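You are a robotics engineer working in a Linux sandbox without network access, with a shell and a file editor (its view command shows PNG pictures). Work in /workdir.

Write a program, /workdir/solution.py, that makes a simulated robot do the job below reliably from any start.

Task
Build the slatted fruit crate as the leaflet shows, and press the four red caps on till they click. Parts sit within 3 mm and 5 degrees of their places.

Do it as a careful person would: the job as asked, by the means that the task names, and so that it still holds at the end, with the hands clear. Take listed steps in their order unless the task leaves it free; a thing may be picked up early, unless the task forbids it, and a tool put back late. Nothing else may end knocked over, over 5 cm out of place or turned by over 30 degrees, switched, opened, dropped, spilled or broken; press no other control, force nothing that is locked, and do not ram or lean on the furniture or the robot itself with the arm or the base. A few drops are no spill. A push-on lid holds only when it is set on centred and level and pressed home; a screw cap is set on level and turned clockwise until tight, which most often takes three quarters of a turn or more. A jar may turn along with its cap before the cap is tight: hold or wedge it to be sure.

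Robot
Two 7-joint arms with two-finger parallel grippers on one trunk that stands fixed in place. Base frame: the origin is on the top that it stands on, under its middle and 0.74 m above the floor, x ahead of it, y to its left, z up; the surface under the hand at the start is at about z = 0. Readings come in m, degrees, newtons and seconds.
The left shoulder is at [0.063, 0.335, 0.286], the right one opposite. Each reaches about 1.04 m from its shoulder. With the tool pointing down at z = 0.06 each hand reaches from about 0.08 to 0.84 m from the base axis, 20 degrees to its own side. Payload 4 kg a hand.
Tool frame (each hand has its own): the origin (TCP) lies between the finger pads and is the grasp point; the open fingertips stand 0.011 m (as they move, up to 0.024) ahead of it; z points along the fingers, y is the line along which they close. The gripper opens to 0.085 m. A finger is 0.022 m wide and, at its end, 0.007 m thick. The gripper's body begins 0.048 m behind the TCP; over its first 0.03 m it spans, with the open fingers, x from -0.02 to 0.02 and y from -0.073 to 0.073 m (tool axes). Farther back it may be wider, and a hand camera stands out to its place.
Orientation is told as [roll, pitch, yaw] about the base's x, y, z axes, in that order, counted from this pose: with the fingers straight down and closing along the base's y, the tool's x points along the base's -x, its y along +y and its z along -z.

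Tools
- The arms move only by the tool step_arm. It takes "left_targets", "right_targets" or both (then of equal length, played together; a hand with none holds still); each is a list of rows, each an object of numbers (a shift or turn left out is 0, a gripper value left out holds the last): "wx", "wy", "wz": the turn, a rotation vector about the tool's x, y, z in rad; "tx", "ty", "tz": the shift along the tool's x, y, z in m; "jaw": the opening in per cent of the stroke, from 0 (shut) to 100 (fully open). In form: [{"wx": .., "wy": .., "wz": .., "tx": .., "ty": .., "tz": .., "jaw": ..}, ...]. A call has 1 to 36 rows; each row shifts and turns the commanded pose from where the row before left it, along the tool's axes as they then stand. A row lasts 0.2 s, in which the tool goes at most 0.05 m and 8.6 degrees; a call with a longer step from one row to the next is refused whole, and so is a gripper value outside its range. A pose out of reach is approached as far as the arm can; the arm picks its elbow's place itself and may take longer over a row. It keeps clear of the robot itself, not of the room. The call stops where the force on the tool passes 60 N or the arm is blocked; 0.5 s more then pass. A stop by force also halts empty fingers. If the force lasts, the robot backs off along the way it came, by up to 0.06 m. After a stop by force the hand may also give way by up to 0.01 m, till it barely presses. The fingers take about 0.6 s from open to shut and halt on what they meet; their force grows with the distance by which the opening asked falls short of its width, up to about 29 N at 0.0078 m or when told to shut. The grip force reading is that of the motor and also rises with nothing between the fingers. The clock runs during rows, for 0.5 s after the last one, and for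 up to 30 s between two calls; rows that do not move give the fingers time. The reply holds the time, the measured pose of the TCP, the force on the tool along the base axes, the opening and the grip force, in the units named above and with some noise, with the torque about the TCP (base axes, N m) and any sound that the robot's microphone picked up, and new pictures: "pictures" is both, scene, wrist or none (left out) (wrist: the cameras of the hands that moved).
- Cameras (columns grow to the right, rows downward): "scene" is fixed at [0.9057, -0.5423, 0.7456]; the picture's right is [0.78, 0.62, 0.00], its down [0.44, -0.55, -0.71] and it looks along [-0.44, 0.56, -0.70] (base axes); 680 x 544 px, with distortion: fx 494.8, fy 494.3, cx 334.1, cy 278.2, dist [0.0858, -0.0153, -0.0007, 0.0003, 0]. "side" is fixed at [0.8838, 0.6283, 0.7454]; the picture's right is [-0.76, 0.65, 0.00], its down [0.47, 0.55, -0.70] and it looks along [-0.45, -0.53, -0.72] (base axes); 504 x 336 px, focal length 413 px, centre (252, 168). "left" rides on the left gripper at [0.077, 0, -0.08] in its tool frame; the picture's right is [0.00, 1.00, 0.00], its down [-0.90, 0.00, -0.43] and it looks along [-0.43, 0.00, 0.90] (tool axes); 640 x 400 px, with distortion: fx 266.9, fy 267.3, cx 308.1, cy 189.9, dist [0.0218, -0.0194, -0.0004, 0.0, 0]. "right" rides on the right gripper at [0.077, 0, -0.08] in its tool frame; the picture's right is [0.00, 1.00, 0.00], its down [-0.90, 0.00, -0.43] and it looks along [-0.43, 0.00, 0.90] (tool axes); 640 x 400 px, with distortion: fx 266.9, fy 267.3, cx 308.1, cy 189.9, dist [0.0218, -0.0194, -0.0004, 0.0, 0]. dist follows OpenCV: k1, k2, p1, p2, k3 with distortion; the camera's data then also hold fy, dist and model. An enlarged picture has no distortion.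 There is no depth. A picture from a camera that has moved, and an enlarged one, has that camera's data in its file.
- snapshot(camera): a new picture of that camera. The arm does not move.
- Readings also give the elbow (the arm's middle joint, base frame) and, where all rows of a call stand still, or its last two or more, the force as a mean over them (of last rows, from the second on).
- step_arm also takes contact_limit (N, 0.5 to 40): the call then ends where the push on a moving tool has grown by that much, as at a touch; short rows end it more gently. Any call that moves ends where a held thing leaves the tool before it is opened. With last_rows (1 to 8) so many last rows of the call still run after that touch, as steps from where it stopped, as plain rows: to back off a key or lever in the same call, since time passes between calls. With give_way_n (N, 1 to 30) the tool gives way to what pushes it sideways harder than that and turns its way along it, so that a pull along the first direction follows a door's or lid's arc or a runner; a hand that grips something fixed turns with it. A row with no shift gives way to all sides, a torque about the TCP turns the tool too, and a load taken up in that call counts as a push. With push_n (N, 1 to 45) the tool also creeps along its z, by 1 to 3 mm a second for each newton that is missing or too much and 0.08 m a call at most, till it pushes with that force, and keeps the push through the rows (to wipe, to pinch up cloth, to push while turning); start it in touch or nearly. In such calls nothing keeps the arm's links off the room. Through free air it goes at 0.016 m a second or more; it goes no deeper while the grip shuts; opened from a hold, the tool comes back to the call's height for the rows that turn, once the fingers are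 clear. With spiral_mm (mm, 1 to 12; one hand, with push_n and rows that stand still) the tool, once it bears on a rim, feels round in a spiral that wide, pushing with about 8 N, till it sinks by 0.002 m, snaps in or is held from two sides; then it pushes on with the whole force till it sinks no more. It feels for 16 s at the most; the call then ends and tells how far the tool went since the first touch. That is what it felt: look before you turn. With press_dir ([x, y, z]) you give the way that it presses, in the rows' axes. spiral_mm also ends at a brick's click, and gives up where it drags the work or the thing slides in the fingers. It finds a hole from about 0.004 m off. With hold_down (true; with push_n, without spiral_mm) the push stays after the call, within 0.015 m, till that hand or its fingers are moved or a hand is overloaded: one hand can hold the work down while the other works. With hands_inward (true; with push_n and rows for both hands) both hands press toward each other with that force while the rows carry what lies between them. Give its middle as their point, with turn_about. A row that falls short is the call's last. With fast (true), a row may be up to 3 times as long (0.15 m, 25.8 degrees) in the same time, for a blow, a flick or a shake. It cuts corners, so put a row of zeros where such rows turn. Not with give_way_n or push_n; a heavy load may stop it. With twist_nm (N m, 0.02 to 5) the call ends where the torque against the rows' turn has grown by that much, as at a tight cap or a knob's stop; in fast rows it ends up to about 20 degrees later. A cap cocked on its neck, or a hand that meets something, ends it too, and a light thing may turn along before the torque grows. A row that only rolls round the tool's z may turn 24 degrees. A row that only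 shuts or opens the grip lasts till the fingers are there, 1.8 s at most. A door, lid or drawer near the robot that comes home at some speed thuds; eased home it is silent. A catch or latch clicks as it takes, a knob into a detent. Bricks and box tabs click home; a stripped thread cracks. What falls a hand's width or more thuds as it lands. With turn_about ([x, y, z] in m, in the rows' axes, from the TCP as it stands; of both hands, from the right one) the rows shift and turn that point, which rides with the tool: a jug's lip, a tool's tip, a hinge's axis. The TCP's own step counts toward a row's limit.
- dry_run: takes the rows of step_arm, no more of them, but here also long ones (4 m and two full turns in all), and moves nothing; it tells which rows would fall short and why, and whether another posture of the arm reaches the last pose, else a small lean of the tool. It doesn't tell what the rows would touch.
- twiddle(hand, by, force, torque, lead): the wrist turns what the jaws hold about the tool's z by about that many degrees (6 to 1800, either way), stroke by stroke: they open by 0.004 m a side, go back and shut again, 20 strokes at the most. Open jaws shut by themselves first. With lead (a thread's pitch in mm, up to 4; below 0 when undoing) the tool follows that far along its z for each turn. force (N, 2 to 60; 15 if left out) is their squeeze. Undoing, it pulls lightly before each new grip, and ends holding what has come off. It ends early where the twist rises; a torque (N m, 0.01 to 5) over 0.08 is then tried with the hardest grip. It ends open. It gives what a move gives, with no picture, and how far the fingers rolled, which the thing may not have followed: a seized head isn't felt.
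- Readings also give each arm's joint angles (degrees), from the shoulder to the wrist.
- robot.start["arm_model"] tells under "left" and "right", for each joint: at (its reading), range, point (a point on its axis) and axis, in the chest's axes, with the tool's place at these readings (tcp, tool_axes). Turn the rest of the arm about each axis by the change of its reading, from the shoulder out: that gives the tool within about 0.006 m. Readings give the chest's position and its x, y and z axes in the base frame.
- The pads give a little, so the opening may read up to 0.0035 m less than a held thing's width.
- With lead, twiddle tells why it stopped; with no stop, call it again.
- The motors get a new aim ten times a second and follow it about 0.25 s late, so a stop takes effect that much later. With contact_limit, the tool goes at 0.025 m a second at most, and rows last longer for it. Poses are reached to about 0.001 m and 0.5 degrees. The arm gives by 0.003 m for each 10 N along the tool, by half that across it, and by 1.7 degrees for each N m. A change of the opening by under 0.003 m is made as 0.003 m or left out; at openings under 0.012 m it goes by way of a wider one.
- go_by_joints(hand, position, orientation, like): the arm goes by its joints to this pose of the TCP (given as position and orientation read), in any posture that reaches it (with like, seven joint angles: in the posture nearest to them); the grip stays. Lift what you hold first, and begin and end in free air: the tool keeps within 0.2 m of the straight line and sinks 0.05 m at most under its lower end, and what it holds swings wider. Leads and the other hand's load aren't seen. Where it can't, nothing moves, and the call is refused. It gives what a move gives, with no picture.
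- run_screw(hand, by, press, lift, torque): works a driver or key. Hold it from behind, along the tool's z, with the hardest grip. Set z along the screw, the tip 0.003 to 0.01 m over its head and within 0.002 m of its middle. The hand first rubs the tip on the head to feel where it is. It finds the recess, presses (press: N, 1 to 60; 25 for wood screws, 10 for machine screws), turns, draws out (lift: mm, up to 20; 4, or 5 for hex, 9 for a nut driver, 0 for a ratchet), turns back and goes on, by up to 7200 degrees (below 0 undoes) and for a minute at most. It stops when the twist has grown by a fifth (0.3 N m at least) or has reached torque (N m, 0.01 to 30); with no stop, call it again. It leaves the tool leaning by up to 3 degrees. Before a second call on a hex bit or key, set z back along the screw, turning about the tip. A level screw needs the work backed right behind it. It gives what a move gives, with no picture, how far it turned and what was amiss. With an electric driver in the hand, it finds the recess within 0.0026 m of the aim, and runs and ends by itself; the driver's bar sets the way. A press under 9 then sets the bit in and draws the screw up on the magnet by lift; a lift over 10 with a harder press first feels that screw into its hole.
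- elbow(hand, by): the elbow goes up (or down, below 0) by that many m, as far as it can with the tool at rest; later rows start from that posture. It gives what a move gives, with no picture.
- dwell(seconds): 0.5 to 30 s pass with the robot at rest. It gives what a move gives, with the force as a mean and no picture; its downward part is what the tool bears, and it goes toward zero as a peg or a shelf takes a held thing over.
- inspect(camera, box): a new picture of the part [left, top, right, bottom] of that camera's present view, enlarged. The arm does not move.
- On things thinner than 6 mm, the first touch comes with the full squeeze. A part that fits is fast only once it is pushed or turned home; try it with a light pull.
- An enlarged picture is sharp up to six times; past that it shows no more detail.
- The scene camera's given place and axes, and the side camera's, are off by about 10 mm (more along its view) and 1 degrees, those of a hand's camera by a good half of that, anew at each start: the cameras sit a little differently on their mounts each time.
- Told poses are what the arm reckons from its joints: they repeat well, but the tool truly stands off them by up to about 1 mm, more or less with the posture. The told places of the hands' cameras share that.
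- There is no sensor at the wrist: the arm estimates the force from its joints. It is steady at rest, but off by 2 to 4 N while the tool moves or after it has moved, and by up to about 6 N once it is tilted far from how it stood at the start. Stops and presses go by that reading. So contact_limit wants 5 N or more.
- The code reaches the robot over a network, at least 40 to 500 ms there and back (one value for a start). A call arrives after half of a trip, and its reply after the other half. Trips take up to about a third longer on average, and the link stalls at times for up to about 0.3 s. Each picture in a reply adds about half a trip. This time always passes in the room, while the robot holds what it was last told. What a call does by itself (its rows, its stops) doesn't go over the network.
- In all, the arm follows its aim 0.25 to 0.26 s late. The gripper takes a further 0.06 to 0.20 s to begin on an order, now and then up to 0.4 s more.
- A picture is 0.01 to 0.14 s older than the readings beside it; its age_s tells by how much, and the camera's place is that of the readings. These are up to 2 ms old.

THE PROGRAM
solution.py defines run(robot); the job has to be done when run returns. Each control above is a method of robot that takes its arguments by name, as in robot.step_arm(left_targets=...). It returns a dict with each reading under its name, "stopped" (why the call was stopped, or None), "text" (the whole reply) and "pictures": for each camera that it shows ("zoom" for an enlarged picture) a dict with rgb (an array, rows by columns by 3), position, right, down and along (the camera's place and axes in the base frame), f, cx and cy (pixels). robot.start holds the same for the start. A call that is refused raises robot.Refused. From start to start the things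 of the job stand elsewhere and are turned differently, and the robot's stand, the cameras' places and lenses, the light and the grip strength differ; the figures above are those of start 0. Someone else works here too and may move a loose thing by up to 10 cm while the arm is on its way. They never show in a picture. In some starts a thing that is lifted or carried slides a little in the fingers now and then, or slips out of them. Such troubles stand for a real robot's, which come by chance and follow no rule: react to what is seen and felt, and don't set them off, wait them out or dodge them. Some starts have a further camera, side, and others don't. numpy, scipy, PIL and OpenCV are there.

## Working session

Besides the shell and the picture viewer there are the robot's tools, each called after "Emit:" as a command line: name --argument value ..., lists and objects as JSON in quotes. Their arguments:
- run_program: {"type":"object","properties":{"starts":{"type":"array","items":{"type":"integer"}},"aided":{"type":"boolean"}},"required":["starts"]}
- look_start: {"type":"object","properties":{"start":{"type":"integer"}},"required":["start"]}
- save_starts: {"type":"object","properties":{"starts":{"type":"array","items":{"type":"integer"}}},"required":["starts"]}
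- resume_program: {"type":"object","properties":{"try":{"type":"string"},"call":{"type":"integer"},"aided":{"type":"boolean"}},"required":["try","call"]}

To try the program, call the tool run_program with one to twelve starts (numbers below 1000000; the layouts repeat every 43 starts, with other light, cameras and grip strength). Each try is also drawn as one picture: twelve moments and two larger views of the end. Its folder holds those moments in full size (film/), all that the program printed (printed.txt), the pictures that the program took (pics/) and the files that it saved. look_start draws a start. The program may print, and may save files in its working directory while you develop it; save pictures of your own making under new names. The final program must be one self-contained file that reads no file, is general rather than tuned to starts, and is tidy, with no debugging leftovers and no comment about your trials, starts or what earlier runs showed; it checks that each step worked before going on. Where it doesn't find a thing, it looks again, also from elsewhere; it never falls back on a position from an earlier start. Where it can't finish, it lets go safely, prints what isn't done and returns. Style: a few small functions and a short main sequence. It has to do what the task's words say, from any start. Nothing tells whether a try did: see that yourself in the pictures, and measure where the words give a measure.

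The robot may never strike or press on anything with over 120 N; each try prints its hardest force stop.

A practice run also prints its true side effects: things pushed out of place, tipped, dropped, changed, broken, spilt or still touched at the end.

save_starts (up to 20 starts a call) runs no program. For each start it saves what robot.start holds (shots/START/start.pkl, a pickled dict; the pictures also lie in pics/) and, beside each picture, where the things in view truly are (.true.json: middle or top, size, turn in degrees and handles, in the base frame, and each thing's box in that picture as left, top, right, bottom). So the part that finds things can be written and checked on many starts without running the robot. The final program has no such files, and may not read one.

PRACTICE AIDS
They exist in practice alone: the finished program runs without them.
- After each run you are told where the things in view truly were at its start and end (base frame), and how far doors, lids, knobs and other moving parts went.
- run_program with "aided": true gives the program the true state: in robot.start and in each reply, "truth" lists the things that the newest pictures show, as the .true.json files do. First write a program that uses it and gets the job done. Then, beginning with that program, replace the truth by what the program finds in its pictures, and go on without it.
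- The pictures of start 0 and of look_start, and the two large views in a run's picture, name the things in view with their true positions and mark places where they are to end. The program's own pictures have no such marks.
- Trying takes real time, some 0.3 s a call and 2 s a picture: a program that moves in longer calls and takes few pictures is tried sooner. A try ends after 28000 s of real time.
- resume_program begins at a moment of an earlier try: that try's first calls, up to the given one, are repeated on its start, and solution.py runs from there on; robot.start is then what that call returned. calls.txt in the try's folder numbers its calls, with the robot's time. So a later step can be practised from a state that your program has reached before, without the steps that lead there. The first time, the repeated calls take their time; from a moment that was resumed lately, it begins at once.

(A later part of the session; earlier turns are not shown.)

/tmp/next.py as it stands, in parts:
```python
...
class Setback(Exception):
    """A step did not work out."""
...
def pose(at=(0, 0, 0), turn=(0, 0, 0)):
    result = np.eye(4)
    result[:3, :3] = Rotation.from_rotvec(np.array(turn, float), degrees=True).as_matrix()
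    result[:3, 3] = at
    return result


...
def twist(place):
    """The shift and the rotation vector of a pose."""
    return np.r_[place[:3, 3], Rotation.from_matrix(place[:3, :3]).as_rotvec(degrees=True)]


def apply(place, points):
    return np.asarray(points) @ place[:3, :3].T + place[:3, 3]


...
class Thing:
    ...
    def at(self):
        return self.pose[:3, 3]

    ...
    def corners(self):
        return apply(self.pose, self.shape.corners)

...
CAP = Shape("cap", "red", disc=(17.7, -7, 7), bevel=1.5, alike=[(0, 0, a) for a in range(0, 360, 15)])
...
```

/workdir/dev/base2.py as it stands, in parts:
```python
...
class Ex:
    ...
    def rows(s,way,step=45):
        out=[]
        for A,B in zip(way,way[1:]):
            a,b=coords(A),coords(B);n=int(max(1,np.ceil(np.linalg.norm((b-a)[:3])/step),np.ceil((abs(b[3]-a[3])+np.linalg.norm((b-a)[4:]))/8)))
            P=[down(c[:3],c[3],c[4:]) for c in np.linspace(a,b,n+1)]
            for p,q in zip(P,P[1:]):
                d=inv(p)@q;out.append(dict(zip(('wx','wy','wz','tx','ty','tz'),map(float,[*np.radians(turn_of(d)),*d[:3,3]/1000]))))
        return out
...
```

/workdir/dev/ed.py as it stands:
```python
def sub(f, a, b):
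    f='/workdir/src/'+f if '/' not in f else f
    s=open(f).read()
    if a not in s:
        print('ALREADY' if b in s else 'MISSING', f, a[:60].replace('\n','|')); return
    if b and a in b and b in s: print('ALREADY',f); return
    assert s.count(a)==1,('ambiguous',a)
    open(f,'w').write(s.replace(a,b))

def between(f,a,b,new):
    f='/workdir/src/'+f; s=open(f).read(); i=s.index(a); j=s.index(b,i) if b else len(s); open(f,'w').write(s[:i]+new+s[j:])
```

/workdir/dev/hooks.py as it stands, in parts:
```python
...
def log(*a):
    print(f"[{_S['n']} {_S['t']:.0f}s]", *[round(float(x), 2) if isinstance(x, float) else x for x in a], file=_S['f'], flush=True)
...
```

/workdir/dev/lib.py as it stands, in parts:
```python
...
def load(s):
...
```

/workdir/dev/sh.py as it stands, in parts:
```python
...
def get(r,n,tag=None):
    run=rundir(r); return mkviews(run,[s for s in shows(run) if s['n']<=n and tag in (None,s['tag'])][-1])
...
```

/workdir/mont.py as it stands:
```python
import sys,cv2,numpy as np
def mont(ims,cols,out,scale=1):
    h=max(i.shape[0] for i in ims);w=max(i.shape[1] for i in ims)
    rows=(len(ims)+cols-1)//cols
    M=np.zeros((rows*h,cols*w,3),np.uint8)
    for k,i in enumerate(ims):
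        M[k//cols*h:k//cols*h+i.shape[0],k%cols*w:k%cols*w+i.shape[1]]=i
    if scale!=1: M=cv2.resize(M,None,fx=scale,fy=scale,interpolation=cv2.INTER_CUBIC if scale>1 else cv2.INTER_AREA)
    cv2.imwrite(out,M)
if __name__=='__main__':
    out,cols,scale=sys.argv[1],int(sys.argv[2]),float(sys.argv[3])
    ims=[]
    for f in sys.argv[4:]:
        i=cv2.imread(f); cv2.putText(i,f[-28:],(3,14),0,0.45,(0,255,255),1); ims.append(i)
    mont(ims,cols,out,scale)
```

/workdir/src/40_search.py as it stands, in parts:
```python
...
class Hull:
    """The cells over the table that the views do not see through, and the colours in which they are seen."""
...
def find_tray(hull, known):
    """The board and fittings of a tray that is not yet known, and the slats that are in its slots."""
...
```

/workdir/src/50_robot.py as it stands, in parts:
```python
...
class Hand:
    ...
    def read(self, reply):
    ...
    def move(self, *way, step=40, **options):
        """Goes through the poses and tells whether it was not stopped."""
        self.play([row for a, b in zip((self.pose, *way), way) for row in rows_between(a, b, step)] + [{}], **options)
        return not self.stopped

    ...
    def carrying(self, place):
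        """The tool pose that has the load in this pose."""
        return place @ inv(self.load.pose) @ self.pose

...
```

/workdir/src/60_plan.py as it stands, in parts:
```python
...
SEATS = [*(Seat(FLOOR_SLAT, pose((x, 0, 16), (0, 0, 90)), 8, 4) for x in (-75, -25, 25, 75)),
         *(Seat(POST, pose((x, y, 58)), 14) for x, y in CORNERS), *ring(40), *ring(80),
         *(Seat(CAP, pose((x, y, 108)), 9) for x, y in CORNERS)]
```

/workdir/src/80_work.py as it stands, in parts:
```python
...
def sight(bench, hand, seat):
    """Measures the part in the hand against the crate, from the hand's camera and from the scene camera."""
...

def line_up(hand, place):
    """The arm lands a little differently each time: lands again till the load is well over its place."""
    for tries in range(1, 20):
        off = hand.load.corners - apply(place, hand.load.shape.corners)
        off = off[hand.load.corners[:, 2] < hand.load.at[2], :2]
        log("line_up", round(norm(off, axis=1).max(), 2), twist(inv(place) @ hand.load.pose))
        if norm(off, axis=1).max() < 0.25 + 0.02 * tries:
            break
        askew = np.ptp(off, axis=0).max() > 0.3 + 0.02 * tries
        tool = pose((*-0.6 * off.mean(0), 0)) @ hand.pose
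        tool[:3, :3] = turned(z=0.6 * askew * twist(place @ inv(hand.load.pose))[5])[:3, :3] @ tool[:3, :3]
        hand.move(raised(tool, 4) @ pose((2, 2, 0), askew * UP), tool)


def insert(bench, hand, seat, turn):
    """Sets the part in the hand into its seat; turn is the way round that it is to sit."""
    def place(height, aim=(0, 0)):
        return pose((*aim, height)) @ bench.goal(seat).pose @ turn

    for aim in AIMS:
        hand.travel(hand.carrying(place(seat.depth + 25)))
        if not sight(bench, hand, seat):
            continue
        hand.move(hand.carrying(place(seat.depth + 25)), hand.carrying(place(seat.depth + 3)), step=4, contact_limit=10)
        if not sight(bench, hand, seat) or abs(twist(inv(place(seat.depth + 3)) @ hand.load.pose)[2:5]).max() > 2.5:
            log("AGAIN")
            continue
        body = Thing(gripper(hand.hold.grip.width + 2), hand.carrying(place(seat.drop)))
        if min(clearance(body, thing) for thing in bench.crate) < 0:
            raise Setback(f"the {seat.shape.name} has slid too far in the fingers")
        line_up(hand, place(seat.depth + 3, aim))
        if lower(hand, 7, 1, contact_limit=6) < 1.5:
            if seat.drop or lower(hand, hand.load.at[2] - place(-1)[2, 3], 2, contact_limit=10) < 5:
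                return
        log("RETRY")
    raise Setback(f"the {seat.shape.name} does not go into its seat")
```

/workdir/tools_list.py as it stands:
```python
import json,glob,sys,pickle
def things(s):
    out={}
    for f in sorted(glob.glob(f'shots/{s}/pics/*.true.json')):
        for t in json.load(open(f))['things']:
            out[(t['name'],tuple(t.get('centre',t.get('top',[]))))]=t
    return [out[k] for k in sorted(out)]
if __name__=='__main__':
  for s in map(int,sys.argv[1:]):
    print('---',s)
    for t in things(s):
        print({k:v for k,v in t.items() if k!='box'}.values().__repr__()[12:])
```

```bash
cd /workdir; python3 - <<'EOF'
import sys; sys.path.insert(0,'dev')
from ed import sub
sub('src/80_work.py', """        hand.move(hand.carrying(place(seat.depth + 25)), hand.carrying(place(seat.depth + 3)), step=4, contact_limit=10)
        if not sight(bench, hand, seat) or abs(twist(inv(place(seat.depth + 3)) @ hand.load.pose)[2:5]).max() > 2.5:
""", """        hand.move(*(hand.carrying(place(seat.depth + over)) for over in (25, 3)), step=4, contact_limit=10)
        if not sight(bench, hand, seat) or abs(offsets(hand.load, place(seat.depth + 3))).max() > 3:
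""")
sub('src/80_work.py', """def line_up(hand, place):""", """def offsets(part, place):
    \"\"\"How far the part's lower corners are from where they would be in this pose.\"\"\"
    return (part.corners - apply(place, part.shape.corners))[part.corners[:, 2] < part.at[2]]


def line_up(hand, place):""")
sub('src/80_work.py', """        off = hand.load.corners - apply(place, hand.load.shape.corners)
        off = off[hand.load.corners[:, 2] < hand.load.at[2], :2]
""", """        off = offsets(hand.load, place)[:, :2]
""")
EOF
cat > dev/drop.py <<'EOF'


# dev only: let parts fall at random moments of the carry
_D = dict(rng=None, left=None, count=0, plan=None)
_fit_part = fit_part
def fit_part(bench, number):
    if _D['rng'] is None:
        _D['rng'] = r = np.random.default_rng(int(abs(bench.frame.at[1]) * 10))
        _D['plan'] = {int(r.integers(0, 8)), int(r.integers(8, 16)), int(r.integers(16, 20))}
        log('DROP PLAN', _D['plan'])
    _D['number'] = number
    _fit_part(bench, number)
_travel = Hand.travel
def _travel2(self, tool):
    if self.load and _D['plan'] and _D['number'] in _D['plan'] and self.load.shape is SEATS[_D['number']].shape:
        _D['plan'].discard(_D['number']); _D['left'] = _D['rng'].uniform(0, 0.9)
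    _travel(self, tool)
Hand.travel = _travel2
_play = Hand.play
def _play2(self, rows, **options):
    if _D['left'] is not None:
        k, _D['left'] = int(_D['left'] * len(rows)), None
        lost, self.load = self.load, None
        _play(self, rows[:k] + [{}, {}, {'jaw': self.hold.opening / 0.85}, {}, {}])
        log('DROPPED', lost.shape.name, self.pose[:3, 3])
        raise Setback(f"the {lost.shape.name} slipped out of the fingers")
    _play(self, rows, **options)
Hand.play = _play2
EOF
sed -i 's/SETBACK|MAKE/SETBACK|MISSING|DROPPED|MAKE/' E; ./mk dev/drop.py; cat > dev/t10.py <<'EOF'
exec(open('/workdir/dev/sh.py').read())
import time
V,T,O=get('018_start11',664,'survey'); hull=Hull(V[:12]); known=[t for t in T if 'tray' not in t.shape.name and t.shape is not CAP]
for _ in range(2):
    t=time.time(); th,sl=find_tray(hull,known); known+=th; print(th[0].shape.name,th[0].at,time.time()-t)
EOF
OMP_NUM_THREADS=1 python3 dev/t10.py
```

```text
wood tray [ 537.67 -314.83   -0.  ] 4.440689325332642
post tray [543.9  229.61  -0.  ] 6.66820216178894
```

Emit:
run_program --starts '[2,13,14,15,16,17,18,19,20,21,22,29]'

```text
start 2: the program ran to its end; ended at 3823 s after 1819 calls; force stops 0; side effects: crate cap0 is still touched; picture: runs/023_start2/film.png
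truly, at the start (base frame, m): crate bottom frame middle [0.466, -0.052, 0.01], turned -4.0 degrees; floor slat middle [0.573, -0.406, 0.02], turned 90.0 degrees; corner post middle [0.638, 0.157, 0.021], turned 8.0 degrees; long side slat middle [0.46, -0.325, 0.028], turned 90.0 degrees; green end slat middle [0.449, 0.225, 0.028], turned 92.0 degrees; floor slat middle [0.573, -0.352, 0.02], turned 90.0 degrees; corner post middle [0.575, 0.19, 0.021], turned -13.0 degrees; long side slat middle [0.425, -0.325, 0.028], turned 90.0 degrees; green end slat middle [0.414, 0.224, 0.028], turned 92.0 degrees; floor slat middle [0.573, -0.298, 0.02], turned 90.0 degrees; corner post middle [0.49, 0.256, 0.06], turned 100.0 degrees; long side slat middle [0.39, -0.325, 0.028], turned 90.0 degrees; green end slat middle [0.379, 0.223, 0.028], turned 92.0 degrees; floor slat middle [0.573, -0.244, 0.02], turned 90.0 degrees; corner post middle [0.521, 0.305, 0.062], turned 92.0 degrees; long side slat middle [0.355, -0.325, 0.028], turned 90.0 degrees
truly, at the end (base frame, m): crate bottom frame middle [0.469, -0.052, 0.01], turned -4.0 degrees; floor slat middle [0.544, -0.058, 0.016], turned 176.0 degrees; corner post middle [0.577, -0.148, 0.058], turned 85.0 degrees; long side slat middle [0.462, -0.139, 0.08], turned -4.0 degrees; green end slat middle [0.584, -0.062, 0.08], turned -94.0 degrees; floor slat middle [0.493, -0.054, 0.016], turned 176.0 degrees; corner post middle [0.59, 0.025, 0.058], turned 86.0 degrees; long side slat middle [0.475, 0.035, 0.04], turned -4.0 degrees; green end slat middle [0.354, -0.044, 0.08], turned 86.0 degrees; floor slat middle [0.444, -0.05, 0.016], turned 176.0 degrees; corner post middle [0.361, 0.043, 0.058], turned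 86.0 degrees; long side slat middle [0.475, 0.034, 0.08], turned -4.0 degrees; green end slat middle [0.584, -0.061, 0.04], turned 86.0 degrees; floor slat middle [0.394, -0.047, 0.016], turned 175.0 degrees; corner post middle [0.348, -0.13, 0.058], turned 86.0 degrees; long side slat middle [0.463, -0.139, 0.04], turned -4.0 degrees

start 13: the program ran to its end; ended at 3246 s after 1544 calls; force stops 0; side effects: crate cap3 is still touched; picture: runs/023_start13/film.png
truly, at the start (base frame, m): crate bottom frame middle [0.444, -0.076, 0.01], turned -175.0 degrees; floor slat middle [0.565, -0.406, 0.02], turned 93.0 degrees; corner post middle [0.66, 0.169, 0.025], turned -99.0 degrees; long side slat middle [0.449, -0.33, 0.028], turned 93.0 degrees; green end slat middle [0.46, 0.23, 0.028], turned 90.0 degrees; floor slat middle [0.563, -0.352, 0.02], turned 93.0 degrees; corner post middle [0.535, 0.204, 0.062], turned 90.0 degrees; long side slat middle [0.414, -0.332, 0.028], turned 93.0 degrees; green end slat middle [0.425, 0.23, 0.028], turned 90.0 degrees; floor slat middle [0.56, -0.298, 0.02], turned 93.0 degrees; corner post middle [0.47, 0.403, 0.013], turned 175.0 degrees; long side slat middle [0.379, -0.334, 0.028], turned 93.0 degrees; green end slat middle [0.39, 0.23, 0.028], turned 90.0 degrees; floor slat middle [0.558, -0.244, 0.02], turned 93.0 degrees; corner post middle [0.623, 0.307, 0.021], turned 172.0 degrees; long side slat middle [0.344, -0.335, 0.028], turned 93.0 degrees
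truly, at the end (base frame, m): crate bottom frame middle [0.444, -0.076, 0.01], turned -175.0 degrees; floor slat middle [0.518, -0.07, 0.016], turned 5.0 degrees; corner post middle [0.551, 0.021, 0.058], turned -175.0 degrees; long side slat middle [0.436, 0.01, 0.08], turned -175.0 degrees; green end slat middle [0.559, -0.065, 0.08], turned 95.0 degrees; floor slat middle [0.47, -0.073, 0.016], turned -175.0 degrees; corner post middle [0.337, -0.172, 0.058], turned 95.0 degrees; long side slat middle [0.452, -0.162, 0.08], turned -175.0 degrees; green end slat middle [0.33, -0.086, 0.08], turned 95.0 degrees; floor slat middle [0.42, -0.078, 0.016], turned -175.0 degrees; corner post middle [0.566, -0.153, 0.058], turned 5.0 degrees; long side slat middle [0.437, 0.011, 0.04], turned -175.0 degrees; green end slat middle [0.559, -0.066, 0.04], turned 95.0 degrees; floor slat middle [0.37, -0.082, 0.016], turned -175.0 degrees; corner post middle [0.322, 0.001, 0.058], turned -85.0 degrees; long side slat middle [0.451, -0.162, 0.04], turned -175.0 degrees

start 14: the program ran to its end; ended at 4193 s after 1743 calls; force stops 0; side effects: crate cap3 is still touched; picture: runs/023_start14/film.png
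truly, at the start (base frame, m): crate bottom frame middle [0.511, -0.158, 0.01], turned 89.0 degrees; floor slat middle [0.62, -0.508, 0.02], turned 90.0 degrees; corner post middle [0.638, 0.031, 0.06], turned 75.0 degrees; long side slat middle [0.507, -0.427, 0.028], turned 90.0 degrees; green end slat middle [0.501, 0.125, 0.028], turned 89.0 degrees; floor slat middle [0.62, -0.454, 0.02], turned 90.0 degrees; corner post middle [0.567, 0.286, 0.013], turned -27.0 degrees; long side slat middle [0.472, -0.427, 0.028], turned 90.0 degrees; green end slat middle [0.466, 0.125, 0.028], turned 89.0 degrees; floor slat middle [0.62, -0.4, 0.02], turned 90.0 degrees; corner post middle [0.673, 0.259, 0.052], turned 30.0 degrees; long side slat middle [0.437, -0.427, 0.028], turned 90.0 degrees; green end slat middle [0.431, 0.126, 0.028], turned 89.0 degrees; floor slat middle [0.619, -0.346, 0.02], turned 90.0 degrees; corner post middle [0.533, 0.109, 0.06], turned -5.0 degrees; long side slat middle [0.402, -0.427, 0.028], turned 90.0 degrees
truly, at the end (base frame, m): crate bottom frame middle [0.511, -0.158, 0.01], turned 89.0 degrees; floor slat middle [0.51, -0.233, 0.016], turned 89.0 degrees; corner post middle [0.422, -0.272, 0.058], turned 89.0 degrees; long side slat middle [0.425, -0.157, 0.08], turned -91.0 degrees; green end slat middle [0.51, -0.273, 0.08], turned -1.0 degrees; floor slat middle [0.511, -0.183, 0.016], turned 89.0 degrees; corner post middle [0.601, -0.045, 0.058], turned 179.0 degrees; long side slat middle [0.599, -0.16, 0.08], turned -91.0 degrees; green end slat middle [0.514, -0.043, 0.04], turned -1.0 degrees; floor slat middle [0.512, -0.133, 0.016], turned 89.0 degrees; corner post middle [0.427, -0.041, 0.058], turned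 179.0 degrees; long side slat middle [0.425, -0.157, 0.04], turned -91.0 degrees; green end slat middle [0.514, -0.043, 0.08], turned -1.0 degrees; floor slat middle [0.513, -0.083, 0.016], turned 89.0 degrees; corner post middle [0.597, -0.275, 0.058], turned -1.0 degrees; long side slat middle [0.599, -0.159, 0.04], turned -91.0 degrees

start 15: the program ran to its end; ended at 4287 s after 1738 calls; force stops 0; side effects: none; picture: runs/023_start15/film.png
truly, at the start (base frame, m): crate bottom frame middle [0.429, 0.01, 0.01], turned 90.0 degrees; floor slat middle [0.573, -0.356, 0.02], turned 90.0 degrees; corner post middle [0.532, 0.201, 0.062], turned 96.0 degrees; long side slat middle [0.46, -0.275, 0.028], turned 90.0 degrees; green end slat middle [0.449, 0.27, 0.028], turned 96.0 degrees; floor slat middle [0.573, -0.302, 0.02], turned 90.0 degrees; corner post middle [0.644, 0.222, 0.021], turned -76.0 degrees; long side slat middle [0.425, -0.275, 0.028], turned 90.0 degrees; green end slat middle [0.414, 0.267, 0.028], turned 96.0 degrees; floor slat middle [0.573, -0.248, 0.02], turned 90.0 degrees; corner post middle [0.52, 0.305, 0.062], turned 96.0 degrees; long side slat middle [0.39, -0.275, 0.028], turned 90.0 degrees; green end slat middle [0.379, 0.263, 0.028], turned 96.0 degrees; floor slat middle [0.573, -0.194, 0.02], turned 90.0 degrees; corner post middle [0.442, 0.4, 0.013], turned 109.0 degrees; long side slat middle [0.355, -0.275, 0.028], turned 90.0 degrees
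truly, at the end (base frame, m): crate bottom frame middle [0.429, 0.01, 0.01], turned 90.0 degrees; floor slat middle [0.429, -0.066, 0.016], turned 90.0 degrees; corner post middle [0.337, -0.107, 0.071], turned 83.0 degrees; long side slat middle [0.529, 0.009, 0.061], turned 93.0 degrees; green end slat middle [0.43, 0.125, 0.08], turned 180.0 degrees; floor slat middle [0.429, 0.085, 0.016], turned 90.0 degrees; corner post middle [0.52, 0.125, 0.06], turned 180.0 degrees; long side slat middle [0.333, 0.011, 0.04], turned 86.0 degrees; green end slat middle [0.527, -0.479, 0.02], turned 180.0 degrees; floor slat middle [0.429, 0.035, 0.016], turned 90.0 degrees; corner post middle [0.589, -0.114, 0.015], turned -2.0 degrees; long side slat middle [0.515, 0.009, 0.04], turned 88.0 degrees; green end slat middle [0.429, 0.125, 0.04], turned 180.0 degrees; floor slat middle [0.429, -0.015, 0.016], turned 90.0 degrees; corner post middle [0.339, 0.126, 0.059], turned 90.0 degrees; long side slat middle [0.34, 0.01, 0.062], turned -88.0 degrees

start 16: the program ran to its end; ended at 2906 s after 1177 calls; force stops 0; side effects: crate floor0 is still touched; crate floor2 is still touched; picture: runs/023_start16/film.png
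truly, at the start (base frame, m): crate bottom frame middle [0.562, -0.058, 0.01], turned -13.0 degrees; floor slat middle [0.623, -0.406, 0.02], turned 90.0 degrees; corner post middle [0.555, 0.115, 0.052], turned 107.0 degrees; long side slat middle [0.51, -0.325, 0.028], turned 90.0 degrees; green end slat middle [0.509, 0.23, 0.028], turned 90.0 degrees; floor slat middle [0.623, -0.352, 0.02], turned 90.0 degrees; corner post middle [0.585, 0.204, 0.062], turned 90.0 degrees; long side slat middle [0.475, -0.325, 0.028], turned 90.0 degrees; green end slat middle [0.475, 0.23, 0.028], turned 90.0 degrees; floor slat middle [0.623, -0.298, 0.02], turned 90.0 degrees; corner post middle [0.546, 0.217, 0.021], turned -97.0 degrees; long side slat middle [0.44, -0.325, 0.028], turned 90.0 degrees; green end slat middle [0.44, 0.23, 0.028], turned 90.0 degrees; floor slat middle [0.623, -0.244, 0.02], turned 90.0 degrees; corner post middle [0.58, 0.344, 0.052], turned -109.0 degrees; long side slat middle [0.405, -0.325, 0.028], turned 90.0 degrees
truly, at the end (base frame, m): crate bottom frame middle [0.529, -0.087, 0.01], turned -9.0 degrees; floor slat middle [0.45, -0.597, 0.405], turned 90.0 degrees; corner post middle [0.555, 0.115, 0.052], turned 107.0 degrees; long side slat middle [0.51, -0.325, 0.028], turned 90.0 degrees; green end slat middle [0.509, 0.23, 0.028], turned 90.0 degrees; floor slat middle [0.555, -0.091, 0.016], turned -9.0 degrees; corner post middle [0.585, 0.204, 0.062], turned 90.0 degrees; long side slat middle [0.475, -0.325, 0.028], turned 90.0 degrees; green end slat middle [0.475, 0.23, 0.028], turned 90.0 degrees; floor slat middle [0.449, -0.597, 0.397], turned 90.0 degrees; corner post middle [0.546, 0.217, 0.021], turned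 -97.0 degrees; long side slat middle [0.44, -0.325, 0.028], turned 90.0 degrees; green end slat middle [0.44, 0.23, 0.028], turned 90.0 degrees; floor slat middle [0.604, -0.098, 0.016], turned 171.0 degrees; corner post middle [0.58, 0.344, 0.052], turned -109.0 degrees; long side slat middle [0.405, -0.325, 0.028], turned 90.0 degrees

start 17: the program ran to its end; ended at 2139 s after 914 calls; force stops 0; side effects: none; picture: runs/023_start17/film.png
truly, at the start (base frame, m): crate bottom frame middle [0.513, -0.15, 0.01], turned 92.0 degrees; floor slat middle [0.623, -0.506, 0.02], turned 90.0 degrees; corner post middle [0.505, 0.004, 0.052], turned -80.0 degrees; long side slat middle [0.51, -0.425, 0.028], turned 90.0 degrees; green end slat middle [0.51, 0.13, 0.028], turned 90.0 degrees; floor slat middle [0.623, -0.452, 0.02], turned 90.0 degrees; corner post middle [0.585, 0.104, 0.062], turned 90.0 degrees; long side slat middle [0.475, -0.425, 0.028], turned 90.0 degrees; green end slat middle [0.475, 0.13, 0.028], turned 90.0 degrees; floor slat middle [0.623, -0.398, 0.02], turned 90.0 degrees; corner post middle [0.585, 0.156, 0.062], turned 90.0 degrees; long side slat middle [0.44, -0.425, 0.028], turned 90.0 degrees; green end slat middle [0.44, 0.13, 0.028], turned 90.0 degrees; floor slat middle [0.623, -0.344, 0.02], turned 90.0 degrees; corner post middle [0.544, 0.226, 0.06], turned -142.0 degrees; long side slat middle [0.405, -0.425, 0.028], turned 90.0 degrees
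truly, at the end (base frame, m): crate bottom frame middle [0.514, -0.15, 0.01], turned 92.0 degrees; floor slat middle [0.515, -0.176, 0.016], turned 92.0 degrees; corner post middle [0.605, -0.262, 0.058], turned -88.0 degrees; long side slat middle [0.427, -0.153, 0.08], turned -88.0 degrees; green end slat middle [0.511, -0.036, 0.08], turned -178.0 degrees; floor slat middle [0.513, -0.125, 0.016], turned 92.0 degrees; corner post middle [0.431, -0.268, 0.058], turned 92.0 degrees; long side slat middle [0.601, -0.146, 0.08], turned -88.0 degrees; green end slat middle [0.519, -0.266, 0.08], turned 2.0 degrees; floor slat middle [0.517, -0.226, 0.016], turned 92.0 degrees; corner post middle [0.597, -0.032, 0.058], turned 92.0 degrees; long side slat middle [0.427, -0.153, 0.04], turned -88.0 degrees; green end slat middle [0.519, -0.265, 0.04], turned 2.0 degrees; floor slat middle [0.512, -0.075, 0.016], turned 92.0 degrees; corner post middle [0.423, -0.038, 0.058], turned -178.0 degrees; long side slat middle [0.601, -0.146, 0.04], turned -88.0 degrees

start 18: the program ran to its end; ended at 2214 s after 976 calls; force stops 0; side effects: none; picture: runs/023_start18/film.png
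truly, at the start (base frame, m): crate bottom frame middle [0.535, 0.002, 0.01], turned -3.0 degrees; floor slat middle [0.623, -0.356, 0.02], turned 90.0 degrees; corner post middle [0.523, 0.165, 0.052], turned -20.0 degrees; long side slat middle [0.51, -0.275, 0.028], turned 90.0 degrees; green end slat middle [0.51, 0.28, 0.028], turned 90.0 degrees; floor slat middle [0.623, -0.302, 0.02], turned 90.0 degrees; corner post middle [0.618, 0.26, 0.06], turned 95.0 degrees; long side slat middle [0.475, -0.275, 0.028], turned 90.0 degrees; green end slat middle [0.475, 0.28, 0.028], turned 90.0 degrees; floor slat middle [0.623, -0.248, 0.02], turned 90.0 degrees; corner post middle [0.585, 0.306, 0.062], turned 90.0 degrees; long side slat middle [0.44, -0.275, 0.028], turned 90.0 degrees; green end slat middle [0.44, 0.28, 0.028], turned 90.0 degrees; floor slat middle [0.623, -0.194, 0.02], turned 90.0 degrees; corner post middle [0.635, 0.46, 0.013], turned 79.0 degrees; long side slat middle [0.405, -0.275, 0.028], turned 90.0 degrees
truly, at the end (base frame, m): crate bottom frame middle [0.537, 0.0, 0.01], turned -3.0 degrees; floor slat middle [0.462, 0.005, 0.016], turned 177.0 degrees; corner post middle [0.647, -0.093, 0.058], turned -4.0 degrees; long side slat middle [0.532, -0.087, 0.08], turned 177.0 degrees; green end slat middle [0.652, -0.007, 0.08], turned 86.0 degrees; floor slat middle [0.511, 0.002, 0.016], turned 177.0 degrees; corner post middle [0.427, 0.093, 0.058], turned 87.0 degrees; long side slat middle [0.542, 0.086, 0.08], turned -3.0 degrees; green end slat middle [0.423, 0.006, 0.08], turned 87.0 degrees; floor slat middle [0.562, -0.001, 0.016], turned 177.0 degrees; corner post middle [0.417, -0.08, 0.058], turned 86.0 degrees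; long side slat middle [0.532, -0.087, 0.04], turned -3.0 degrees; green end slat middle [0.652, -0.007, 0.04], turned 87.0 degrees; floor slat middle [0.612, -0.004, 0.016], turned 176.0 degrees; corner post middle [0.657, 0.08, 0.058], turned 87.0 degrees; long side slat middle [0.543, 0.086, 0.04], turned -3.0 degrees

start 19: the program ran to its end; ended at 918 s after 331 calls; force stops 0; side effects: none; picture: runs/023_start19/film.png
truly, at the start (base frame, m): crate bottom frame middle [0.487, -0.029, 0.01], turned 84.0 degrees; floor slat middle [0.623, -0.406, 0.02], turned 90.0 degrees; corner post middle [0.541, 0.18, 0.06], turned 170.0 degrees; long side slat middle [0.51, -0.325, 0.028], turned 90.0 degrees; green end slat middle [0.51, 0.23, 0.028], turned 90.0 degrees; floor slat middle [0.623, -0.352, 0.02], turned 90.0 degrees; corner post middle [0.68, 0.36, 0.052], turned 64.0 degrees; long side slat middle [0.475, -0.325, 0.028], turned 90.0 degrees; green end slat middle [0.475, 0.23, 0.028], turned 90.0 degrees; floor slat middle [0.623, -0.298, 0.02], turned 90.0 degrees; corner post middle [0.585, 0.256, 0.062], turned 90.0 degrees; long side slat middle [0.44, -0.325, 0.028], turned 90.0 degrees; green end slat middle [0.44, 0.23, 0.028], turned 90.0 degrees; floor slat middle [0.623, -0.244, 0.02], turned 90.0 degrees; corner post middle [0.594, 0.353, 0.052], turned 156.0 degrees; long side slat middle [0.405, -0.325, 0.028], turned 90.0 degrees
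truly, at the end (base frame, m): crate bottom frame middle [0.487, -0.029, 0.01], turned 84.0 degrees; floor slat middle [0.484, -0.054, 0.016], turned 84.0 degrees; corner post middle [0.541, 0.18, 0.06], turned 170.0 degrees; long side slat middle [0.51, -0.326, 0.028], turned 90.0 degrees; green end slat middle [0.51, 0.23, 0.028], turned 90.0 degrees; floor slat middle [0.489, -0.004, 0.016], turned 84.0 degrees; corner post middle [0.68, 0.36, 0.052], turned 64.0 degrees; long side slat middle [0.475, -0.326, 0.028], turned 90.0 degrees; green end slat middle [0.475, 0.23, 0.028], turned 90.0 degrees; floor slat middle [0.494, 0.045, 0.016], turned 84.0 degrees; corner post middle [0.585, 0.256, 0.062], turned 90.0 degrees; long side slat middle [0.44, -0.326, 0.028], turned 89.0 degrees; green end slat middle [0.44, 0.23, 0.028], turned 90.0 degrees; floor slat middle [0.614, -0.196, 0.004], turned -91.0 degrees; corner post middle [0.594, 0.353, 0.052], turned 156.0 degrees; long side slat middle [0.405, -0.325, 0.028], turned 89.0 degrees

start 20: the program ran to its end; ended at 2709 s after 1131 calls; force stops 0; side effects: crate cap3 is still touched; picture: runs/023_start20/film.png
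truly, at the start (base frame, m): crate bottom frame middle [0.488, -0.129, 0.01], turned 87.0 degrees; floor slat middle [0.623, -0.506, 0.02], turned 90.0 degrees; corner post middle [0.545, 0.086, 0.021], turned 177.0 degrees; long side slat middle [0.51, -0.425, 0.028], turned 90.0 degrees; green end slat middle [0.509, 0.13, 0.028], turned 90.0 degrees; floor slat middle [0.623, -0.452, 0.02], turned 90.0 degrees; corner post middle [0.536, 0.242, 0.052], turned 120.0 degrees; long side slat middle [0.475, -0.425, 0.028], turned 90.0 degrees; green end slat middle [0.475, 0.13, 0.028], turned 90.0 degrees; floor slat middle [0.623, -0.398, 0.02], turned 90.0 degrees; corner post middle [0.585, 0.156, 0.062], turned 90.0 degrees; long side slat middle [0.44, -0.425, 0.028], turned 90.0 degrees; green end slat middle [0.44, 0.13, 0.028], turned 90.0 degrees; floor slat middle [0.623, -0.344, 0.02], turned 90.0 degrees; corner post middle [0.585, 0.208, 0.062], turned 90.0 degrees; long side slat middle [0.405, -0.425, 0.028], turned 90.0 degrees
truly, at the end (base frame, m): crate bottom frame middle [0.488, -0.129, 0.01], turned 87.0 degrees; floor slat middle [0.485, -0.204, 0.016], turned 87.0 degrees; corner post middle [0.57, -0.248, 0.058], turned -3.0 degrees; long side slat middle [0.576, -0.133, 0.08], turned 87.0 degrees; green end slat middle [0.494, -0.013, 0.08], turned 177.0 degrees; floor slat middle [0.487, -0.154, 0.016], turned 87.0 degrees; corner post middle [0.407, -0.01, 0.058], turned 178.0 degrees; long side slat middle [0.401, -0.124, 0.08], turned -93.0 degrees; green end slat middle [0.484, -0.243, 0.04], turned -3.0 degrees; floor slat middle [0.49, -0.104, 0.016], turned 87.0 degrees; corner post middle [0.581, -0.018, 0.058], turned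 87.0 degrees; long side slat middle [0.576, -0.133, 0.04], turned -93.0 degrees; green end slat middle [0.483, -0.243, 0.08], turned -3.0 degrees; floor slat middle [0.492, -0.054, 0.016], turned 87.0 degrees; corner post middle [0.396, -0.24, 0.058], turned 87.0 degrees; long side slat middle [0.402, -0.124, 0.04], turned -93.0 degrees

start 21: the program ran to its end; ended at 1769 s after 552 calls; force stops 0; side effects: crate post0 on the floor; picture: runs/023_start21/film.png
truly, at the start (base frame, m): crate bottom frame middle [0.448, -0.088, 0.01], turned -80.0 degrees; floor slat middle [0.573, -0.456, 0.02], turned 90.0 degrees; corner post middle [0.61, 0.056, 0.052], turned -6.0 degrees; long side slat middle [0.46, -0.375, 0.028], turned 90.0 degrees; green end slat middle [0.46, 0.18, 0.028], turned 90.0 degrees; floor slat middle [0.573, -0.402, 0.02], turned 90.0 degrees; corner post middle [0.535, 0.154, 0.062], turned 90.0 degrees; long side slat middle [0.425, -0.375, 0.028], turned 90.0 degrees; green end slat middle [0.425, 0.18, 0.028], turned 90.0 degrees; floor slat middle [0.573, -0.348, 0.02], turned 90.0 degrees; corner post middle [0.619, 0.318, 0.052], turned -17.0 degrees; long side slat middle [0.39, -0.375, 0.028], turned 90.0 degrees; green end slat middle [0.39, 0.18, 0.028], turned 90.0 degrees; floor slat middle [0.573, -0.294, 0.02], turned 90.0 degrees; corner post middle [0.556, 0.298, 0.052], turned 35.0 degrees; long side slat middle [0.355, -0.375, 0.028], turned 90.0 degrees
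truly, at the end (base frame, m): crate bottom frame middle [0.448, -0.088, 0.01], turned -80.0 degrees; floor slat middle [0.461, -0.161, 0.016], turned 100.0 degrees; corner post middle [1.133, -0.295, -0.727], turned 117.0 degrees; long side slat middle [0.46, -0.375, 0.028], turned 90.0 degrees; green end slat middle [0.46, 0.18, 0.028], turned 90.0 degrees; floor slat middle [0.452, -0.112, 0.016], turned 100.0 degrees; corner post middle [0.553, -0.186, 0.058], turned 100.0 degrees; long side slat middle [0.425, -0.375, 0.028], turned 90.0 degrees; green end slat middle [0.425, 0.18, 0.028], turned 90.0 degrees; floor slat middle [0.443, -0.063, 0.016], turned 100.0 degrees; corner post middle [0.382, -0.216, 0.058], turned 10.0 degrees; long side slat middle [0.39, -0.375, 0.028], turned 90.0 degrees; green end slat middle [0.39, 0.18, 0.028], turned 90.0 degrees; floor slat middle [0.435, -0.014, 0.016], turned 100.0 degrees; corner post middle [0.514, 0.04, 0.058], turned 10.0 degrees; long side slat middle [0.355, -0.375, 0.028], turned 90.0 degrees

start 22: the program ran to its end; ended at 1566 s after 597 calls; force stops 0; side effects: none; picture: runs/023_start22/film.png
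truly, at the start (base frame, m): crate bottom frame middle [0.532, 0.051, 0.01], turned -18.0 degrees; floor slat middle [0.623, -0.306, 0.02], turned 90.0 degrees; corner post middle [0.574, 0.239, 0.062], turned 89.0 degrees; long side slat middle [0.51, -0.225, 0.028], turned 90.0 degrees; green end slat middle [0.501, 0.319, 0.028], turned 89.0 degrees; floor slat middle [0.623, -0.252, 0.02], turned 90.0 degrees; corner post middle [0.648, 0.449, 0.013], turned -83.0 degrees; long side slat middle [0.475, -0.225, 0.028], turned 90.0 degrees; green end slat middle [0.466, 0.32, 0.028], turned 89.0 degrees; floor slat middle [0.623, -0.198, 0.02], turned 90.0 degrees; corner post middle [0.659, 0.527, 0.013], turned 79.0 degrees; long side slat middle [0.44, -0.225, 0.028], turned 90.0 degrees; green end slat middle [0.431, 0.321, 0.028], turned 89.0 degrees; floor slat middle [0.623, -0.144, 0.02], turned 90.0 degrees; corner post middle [0.539, 0.402, 0.06], turned -104.0 degrees; long side slat middle [0.405, -0.225, 0.028], turned 90.0 degrees
truly, at the end (base frame, m): crate bottom frame middle [0.532, 0.051, 0.01], turned -18.0 degrees; floor slat middle [0.556, 0.044, 0.016], turned -18.0 degrees; corner post middle [0.396, 0.005, 0.058], turned 72.0 degrees; long side slat middle [0.51, -0.225, 0.028], turned 90.0 degrees; green end slat middle [0.61, 0.517, 0.02], turned -15.0 degrees; floor slat middle [0.461, 0.075, 0.016], turned 162.0 degrees; corner post middle [0.614, -0.067, 0.058], turned 162.0 degrees; long side slat middle [0.475, -0.225, 0.028], turned 90.0 degrees; green end slat middle [0.47, 0.517, 0.02], turned -15.0 degrees; floor slat middle [0.508, 0.059, 0.016], turned 162.0 degrees; corner post middle [0.451, 0.17, 0.058], turned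 162.0 degrees; long side slat middle [0.44, -0.225, 0.028], turned 90.0 degrees; green end slat middle [0.44, 0.335, 0.028], turned 75.0 degrees; floor slat middle [0.603, 0.027, 0.016], turned 162.0 degrees; corner post middle [0.68, 0.45, 0.013], turned 164.0 degrees; long side slat middle [0.405, -0.225, 0.028], turned 90.0 degrees

start 29: the program did not end by itself; ended at 69 s after 29 calls; force stops 0; side effects: none; picture: runs/023_start29/film.png
truly, at the start (base frame, m): crate bottom frame middle [0.476, 0.03, 0.01], turned 91.0 degrees; floor slat middle [0.623, -0.356, 0.02], turned 90.0 degrees; corner post middle [0.619, 0.112, 0.013], turned 172.0 degrees; long side slat middle [0.51, -0.275, 0.028], turned 90.0 degrees; green end slat middle [0.51, 0.28, 0.028], turned 90.0 degrees; floor slat middle [0.623, -0.302, 0.02], turned 90.0 degrees; corner post middle [0.547, 0.251, 0.06], turned 3.0 degrees; long side slat middle [0.475, -0.275, 0.028], turned 90.0 degrees; green end slat middle [0.475, 0.28, 0.028], turned 90.0 degrees; floor slat middle [0.623, -0.248, 0.02], turned 90.0 degrees; corner post middle [0.739, 0.25, 0.013], turned 159.0 degrees; long side slat middle [0.44, -0.275, 0.028], turned 90.0 degrees; green end slat middle [0.44, 0.28, 0.028], turned 90.0 degrees; floor slat middle [0.623, -0.194, 0.02], turned 90.0 degrees; corner post middle [0.532, 0.45, 0.013], turned -65.0 degrees; long side slat middle [0.405, -0.275, 0.028], turned 90.0 degrees
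truly, at the end (base frame, m): crate bottom frame middle [0.476, 0.03, 0.01], turned 91.0 degrees; floor slat middle [0.623, -0.356, 0.02], turned 90.0 degrees; corner post middle [0.619, 0.112, 0.013], turned 172.0 degrees; long side slat middle [0.51, -0.275, 0.028], turned 90.0 degrees; green end slat middle [0.51, 0.28, 0.028], turned 90.0 degrees; floor slat middle [0.623, -0.302, 0.02], turned 90.0 degrees; corner post middle [0.547, 0.251, 0.06], turned 3.0 degrees; long side slat middle [0.475, -0.275, 0.028], turned 90.0 degrees; green end slat middle [0.475, 0.28, 0.028], turned 90.0 degrees; floor slat middle [0.623, -0.248, 0.02], turned 90.0 degrees; corner post middle [0.739, 0.25, 0.013], turned 159.0 degrees; long side slat middle [0.44, -0.275, 0.028], turned 90.0 degrees; green end slat middle [0.44, 0.28, 0.028], turned 90.0 degrees; floor slat middle [0.623, -0.194, 0.02], turned 90.0 degrees; corner post middle [0.532, 0.45, 0.013], turned -65.0 degrees; long side slat middle [0.405, -0.275, 0.028], turned 90.0 degrees
```

```bash
cd /workdir; N=24 ./E 023 | grep -v "slipped out"
```

```text
== 023_start2
[303] reply heard: thud
[303] DROPPED post [581. 214.1 175.1]
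[544] reply heard: thud
[544] DROPPED green slat [424.6 154.6 174.2]
[779] reply heard: thud
[779] DROPPED cap [597.7 108.4 167.3]
x9 [838] RETRY
[926] SETBACK the cap does not go into its seat
[926] set_down cap [466.54 414.96 7.05] 39.78
x9 [1083] RETRY
[1182] SETBACK the cap does not go into its seat
[1182] set_down cap [501.26 415.28 8.69] 38.34
x10 [1239] RETRY
[1335] SETBACK the cap does not go into its seat
[1335] set_down cap [431.28 415.32 7.39] 44.99
x10 [1392] RETRY
[1507] SETBACK the cap does not go into its seat
[1507] set_down cap [431.39 415.37 7.12] 40.92
x10 [1561] RETRY
[1661] SETBACK the cap does not go into its seat
[1661] set_down cap [431.22 415.19 7.59] 37.42
== 023_start13
[140] reply heard: thud
[140] DROPPED floor slat [538.2 -209.6 161.6]
[570] DROPPED green slat [546.3 -32.4 175. ]
[871] reply stopped in row 18 (left hand): the held thing left the tool heard: thud
x10 [921] RETRY
[1038] SETBACK the cap does not go into its seat
[1038] set_down cap [624.35 403.75 8.75] 28.2
x10 [1096] RETRY
[1208] SETBACK the cap does not go into its seat
[1208] set_down cap [448.57 403.86 7.21] 43.39
x10 [1268] RETRY
[1373] SETBACK the cap does not go into its seat
[1373] set_down cap [518.73 404.25 8.03] 46.76
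x10 [1430] RETRY
[1543] SETBACK the cap does not go into its seat
[1544] UNDONE [18, 19]
[1544] end 5531 real s; cpu 499
== 023_start14
[239] reply heard: thud
[239] DROPPED post [609.9 -8.1 226.2]
[414] DROPPED green slat [501.3 -15.3 175.5]
[449] MAKE ROOM green slat [489. -20.08 57.66] 18.62 43
[457] set_down green slat [555.46 313.39 57.56] 39.06
[462] SETBACK there is no way to get a green slat to its seat
[824] reply heard: thud
[824] DROPPED cap [521.9 -68.6 162.9]
x10 [983] RETRY
[1091] SETBACK the cap does not go into its seat
[1091] set_down cap [590.89 -632.59 7.17] 40.47
x10 [1154] RETRY
[1248] SETBACK the cap does not go into its seat
[1248] set_down cap [485.86 -632.54 7.07] 36.86
x9 [1314] RETRY
[1413] SETBACK the cap does not go into its seat
[1413] set_down cap [485.68 -632.06 7.34] 50
x10 [1469] RETRY
[1580] SETBACK the cap does not go into its seat
[1580] set_down cap [590.9 -632.07 7.55] 44.78
x9 [1639] RETRY
== 023_start15
[307] reply heard: thud
[307] DROPPED post [463.7 305.7 190.1]
[655] DROPPED long slat [353.8 -210.3 174.9]
[847] reply heard: thud
[847] DROPPED cap [554.8 211.5 159.8]
x9 [899] RETRY
[987] SETBACK the cap does not go into its seat
[987] set_down cap [422.48 464.61 8.1 ] 44.47
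x10 [1093] RETRY
[1191] SETBACK the cap does not go into its seat
[1191] set_down cap [422.86 465.15 7.16] 50
x10 [1245] RETRY
[1340] SETBACK the cap does not go into its seat
[1340] set_down cap [422.77 465.13 7.74] 44.03
x10 [1403] RETRY
[1512] SETBACK the cap does not go into its seat
[1512] set_down cap [457.73 464.83 7.53] 49.91
[1564] reply heard: thud
[1583] SETBACK a cap is not in its seat
[1609] MAKE ROOM green slat [434.68 -108.46 43.92] 6.5 19
[1617] set_down green slat [527.79 -479.02 23.24] 50
== 023_start16
[45] DROPPED floor slat [626.4 -306.2 161.4]
[85] SETBACK the fingers are blocked on their way to the floor slat
[142] MISSING ['floor slat']
x3 [195] SETBACK the fingers are blocked on their way to the floor slat
[387] SETBACK the floor slat does not go into its seat
[387] set_down floor slat [599.69 -528.35 6.97] 31.59
[537] SETBACK the floor slat does not go into its seat
[537] set_down floor slat [494.92 -528.34 4.65] 29.32
[651] RETRY
[666] SETBACK the floor slat does not go into its seat
[666] set_down floor slat [529.44 -528.51 4.41] 29.24
x8 [724] RETRY
[816] SETBACK the floor slat does not go into its seat
[816] set_down floor slat [564.59 -528.33 4.34] 33.27
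x10 [874] RETRY
[984] SETBACK the floor slat does not go into its seat
[984] set_down floor slat [599.7 -528.44 4.03] 31.63
[1046] MISSING ['floor slat']
x10 [1068] RETRY
[1176] SETBACK the floor slat does not go into its seat
[1177] UNDONE [2, 3, 4, 5, 6, 7, 8, 9, 10, 11, 12, 13, 14, 15, 16, 17, 18, 19]
[1177] end 5280 real s; cpu 858
== 023_start17
[46] reply heard: thud
[46] DROPPED floor slat [623.3 -343.6 162. ]
[355] reply heard: thud
[355] DROPPED green slat [457.8 -47.6 174.6]
[834] reply heard: thud
[834] DROPPED cap [645.4 35.1 161.2]
[914] DONE []
[914] end 3846 real s; cpu 295
== 023_start18
[218] reply heard: thud
[218] DROPPED post [498.4 147.2 226.7]
[588] reply heard: thud
[588] DROPPED long slat [482.7 -231.4 175.1]
[713] reply heard: thud
[713] DROPPED cap [662.7 252. 161.8]
[765] RETRY
[976] DONE []
[976] end 3878 real s; cpu 311
== 023_start19
[45] reply heard: thud
[45] DROPPED floor slat [622.2 -243.8 161.6]
[182] MAKE ROOM floor slat [627.23 -193.21 11.12] 21.1 44
[189] SETBACK the fingers missed the floor slat
[223] MAKE ROOM floor slat [626.9 -186.8 3.87] 30.84 43
[230] SETBACK the fingers missed the floor slat
x3 [264] SETBACK there is no way to get a floor slat to its seat
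[331] UNDONE [3, 4, 5, 6, 7, 8, 9, 10, 11, 12, 13, 14, 15, 16, 17, 18, 19]
[331] end 1837 real s; cpu 305
== 023_start20
[148] DROPPED floor slat [622.9 -506. 71.5]
[321] reply stopped in row 8 (left hand): the held thing left the tool heard: thud
[425] RETRY
[467] reply heard: thud
[467] DROPPED green slat [475.9 -180.7 176.3]
[535] MAKE ROOM green slat [476.03 -194.31 23.03] 34.53 46
[543] set_down green slat [593.18 316.54 3.39] 34.91
[971] reply heard: thud
[971] DROPPED cap [565.5 50.5 162.9]
x10 [1021] RETRY
[1122] SETBACK the cap does not go into its seat
[1122] set_down cap [628.75 314.87 7.99] 44.76
[1125] SETBACK the left arm did not get through
[1125] caught the left arm did not get through
[1125] set_down cap [488.75 314.87 8.05] 43.61
[1127] SETBACK the left arm did not get through
[1127] caught the left arm did not get through
[1127] set_down cap [628.75 314.87 8.36] 43.98
== 023_start21
[178] reply heard: thud
[178] DROPPED post [609.9 55.9 192.4]
[322] reply heard: thud, thud
[379] MISSING ['post']
[380] SETBACK there is no way to get a post to its seat
[436] MISSING ['post']
[437] SETBACK there is no way to get a post to its seat
[493] MISSING ['post']
[494] SETBACK there is no way to get a post to its seat
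[550] MISSING ['post']
[551] SETBACK there is no way to get a post to its seat
[552] UNDONE [7, 8, 9, 10, 11, 12, 13, 14, 15, 16, 17, 18, 19]
[552] end 3266 real s; cpu 643
== 023_start22
[45] reply stopped in row 11 (right hand): the held thing left the tool heard: thud
[265] reply heard: thud
[265] DROPPED post [500.2 302.9 226.9]
[397] MAKE ROOM post [484.55 344.57 28.07] 37.51 53
[404] SETBACK the fingers missed the post
[439] MAKE ROOM green slat [468.43 321.25 28.14] 14.31 23
[446] set_down green slat [554.12 516.4 20.57] 50
[451] SETBACK there is no way to get a post to its seat
[485] MAKE ROOM post [498.84 334.49 27.46] 23.76 39
[492] set_down post [681.4 445.8 19.69] 16.69
[497] SETBACK there is no way to get a post to its seat
[532] MAKE ROOM green slat [554.74 509.59 19.8 ] 6.01 18
[539] set_down green slat [469.07 516.11 20.07] 32.9
[544] SETBACK there is no way to get a post to its seat
[584] MAKE ROOM green slat [658.01 438.07 20.31] 10.4 18
[591] set_down green slat [609.1 516.32 20.25] 22.49
[596] SETBACK there is no way to get a post to its seat
[597] UNDONE [7, 8, 9, 10, 11, 12, 13, 14, 15, 16, 17, 18, 19]
[597] end 2922 real s; cpu 371
== 023_start29
```

```bash
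cd /workdir; ./L 023_start29; tail -5 runs/023_start29/printed.txt; free -m; cat /sys/fs/cgroup/memory.max /sys/fs/cgroup/memory.events 2>/dev/null; dmesg 2>/dev/null | tail -3; cat dev/lib.py | head -40; ls dev
```

```text
[16] searched [-14.72 -2.73 0. 0. 0. 2.15]
[16] calibrate right [1.02 -2.05 0.86 -0.5 -0.35 0.27] 0.89
               total        used        free      shared  buff/cache   available
Mem:            3984         345        3581          13         295        3639
Swap:              0           0           0
import pickle,sys,time,glob,json,os
for f in sorted(glob.glob('/workdir/src/*.py')): exec(compile(open(f).read(),f,'exec'))
sys.path.insert(0,'/workdir')
from mont import mont
from tools_list import things as true_things
np.set_printoptions(precision=2,suppress=True,linewidth=200)
def campose(pic):
    T=np.eye(4);T[:3,:3]=Rotation.from_matrix(np.array([pic['right'],pic['down'],pic['along']]).T).as_matrix();T[:3,3]=1000*np.array(pic['position']);return T
def overlay(v,things,s=1,others=()):
    im=cv2.resize(np.clip(v.image[...,::-1]*190,0,255).astype(np.uint8),None,fx=s,fy=s,interpolation=cv2.INTER_CUBIC)
    for t in things:
        sc=Scan(v,t,[*things,*others],1)
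        if not len(sc.points): continue
        ok=sc.match(np.zeros(len(sc.points)),.5)[1]>.12
        for p,o in zip(v.project(sc.points),ok): cv2.circle(im,tuple(np.rint(((p+.5)*s-.5)*16).astype(int)),12,(0,255,0) if o else (255,0,255),-1,cv2.LINE_AA,4)
    return im
PAL=np.array([(220,220,220),(200,120,40),(40,160,40),(130,220,240),(30,90,170),(40,40,230),(0,0,0)],np.uint8)
def labels(v): return PAL[v.labels]
def load(s):
    run=sorted(f for f in glob.glob(f'/workdir/runs/*_start{s}/L.pkl'))[-1]
    L=pickle.load(open(run,'rb')); st=pickle.load(open(f'/workdir/shots/{s}/start.pkl','rb')); V=[]
    W={k:View(p,campose(p)).table_colour() for k,p in st['pictures'].items()}
    for l in L:
        i={'left':0,'right':1}.get(l['cam'])
        told=campose(st['pictures'][l['cam']]) if i is None else l['hands'][i][0]@MOUNT
        v=View(l['pic'],told,W[l['cam']],[Thing(gripper(round(w),k!=i),P) for k,(P,w) in enumerate(l['hands'])])
        v.told=told;v.tag=l['tag'];v.cam=l['cam'];v.truth=l['truth'];V.append(v)
    return V
SH={s.name:s for s in(FRAME,FLOOR_SLAT,LONG_SLAT,END_SLAT,POST,CAP,*WOOD_TRAY[:2],*POST_TRAY[:2])}
class Stub:
    def __init__(s,n): s.start=pickle.load(open(f'/workdir/shots/{n}/start.pkl','rb'))
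def brief(T): a,y,l=stance(T); return '%d/%d'%(y,norm(l))

def log(*a):
    if os.environ.get('V'): print(*[round(float(x),2) if isinstance(x,float) else x for x in a])
def show(*a): pass
E.pkl
M.pkl
base0.py
base1.py
base2.py
drop.py
ed.py
gather.py
hooks.py
known1.pkl
known13.pkl
known14.pkl
known16.pkl
known23.pkl
known29.pkl
known3.pkl
known7.pkl
known8.pkl
lib.py
m1.py
m2.py
meas.py
names.py
sh.py
t1.py
t10.py
t11.py
t2.py
t3.py
t4.py
t5.py
t6.py
t7.py
t8.py
t9.py
x1.py
x2.py
```

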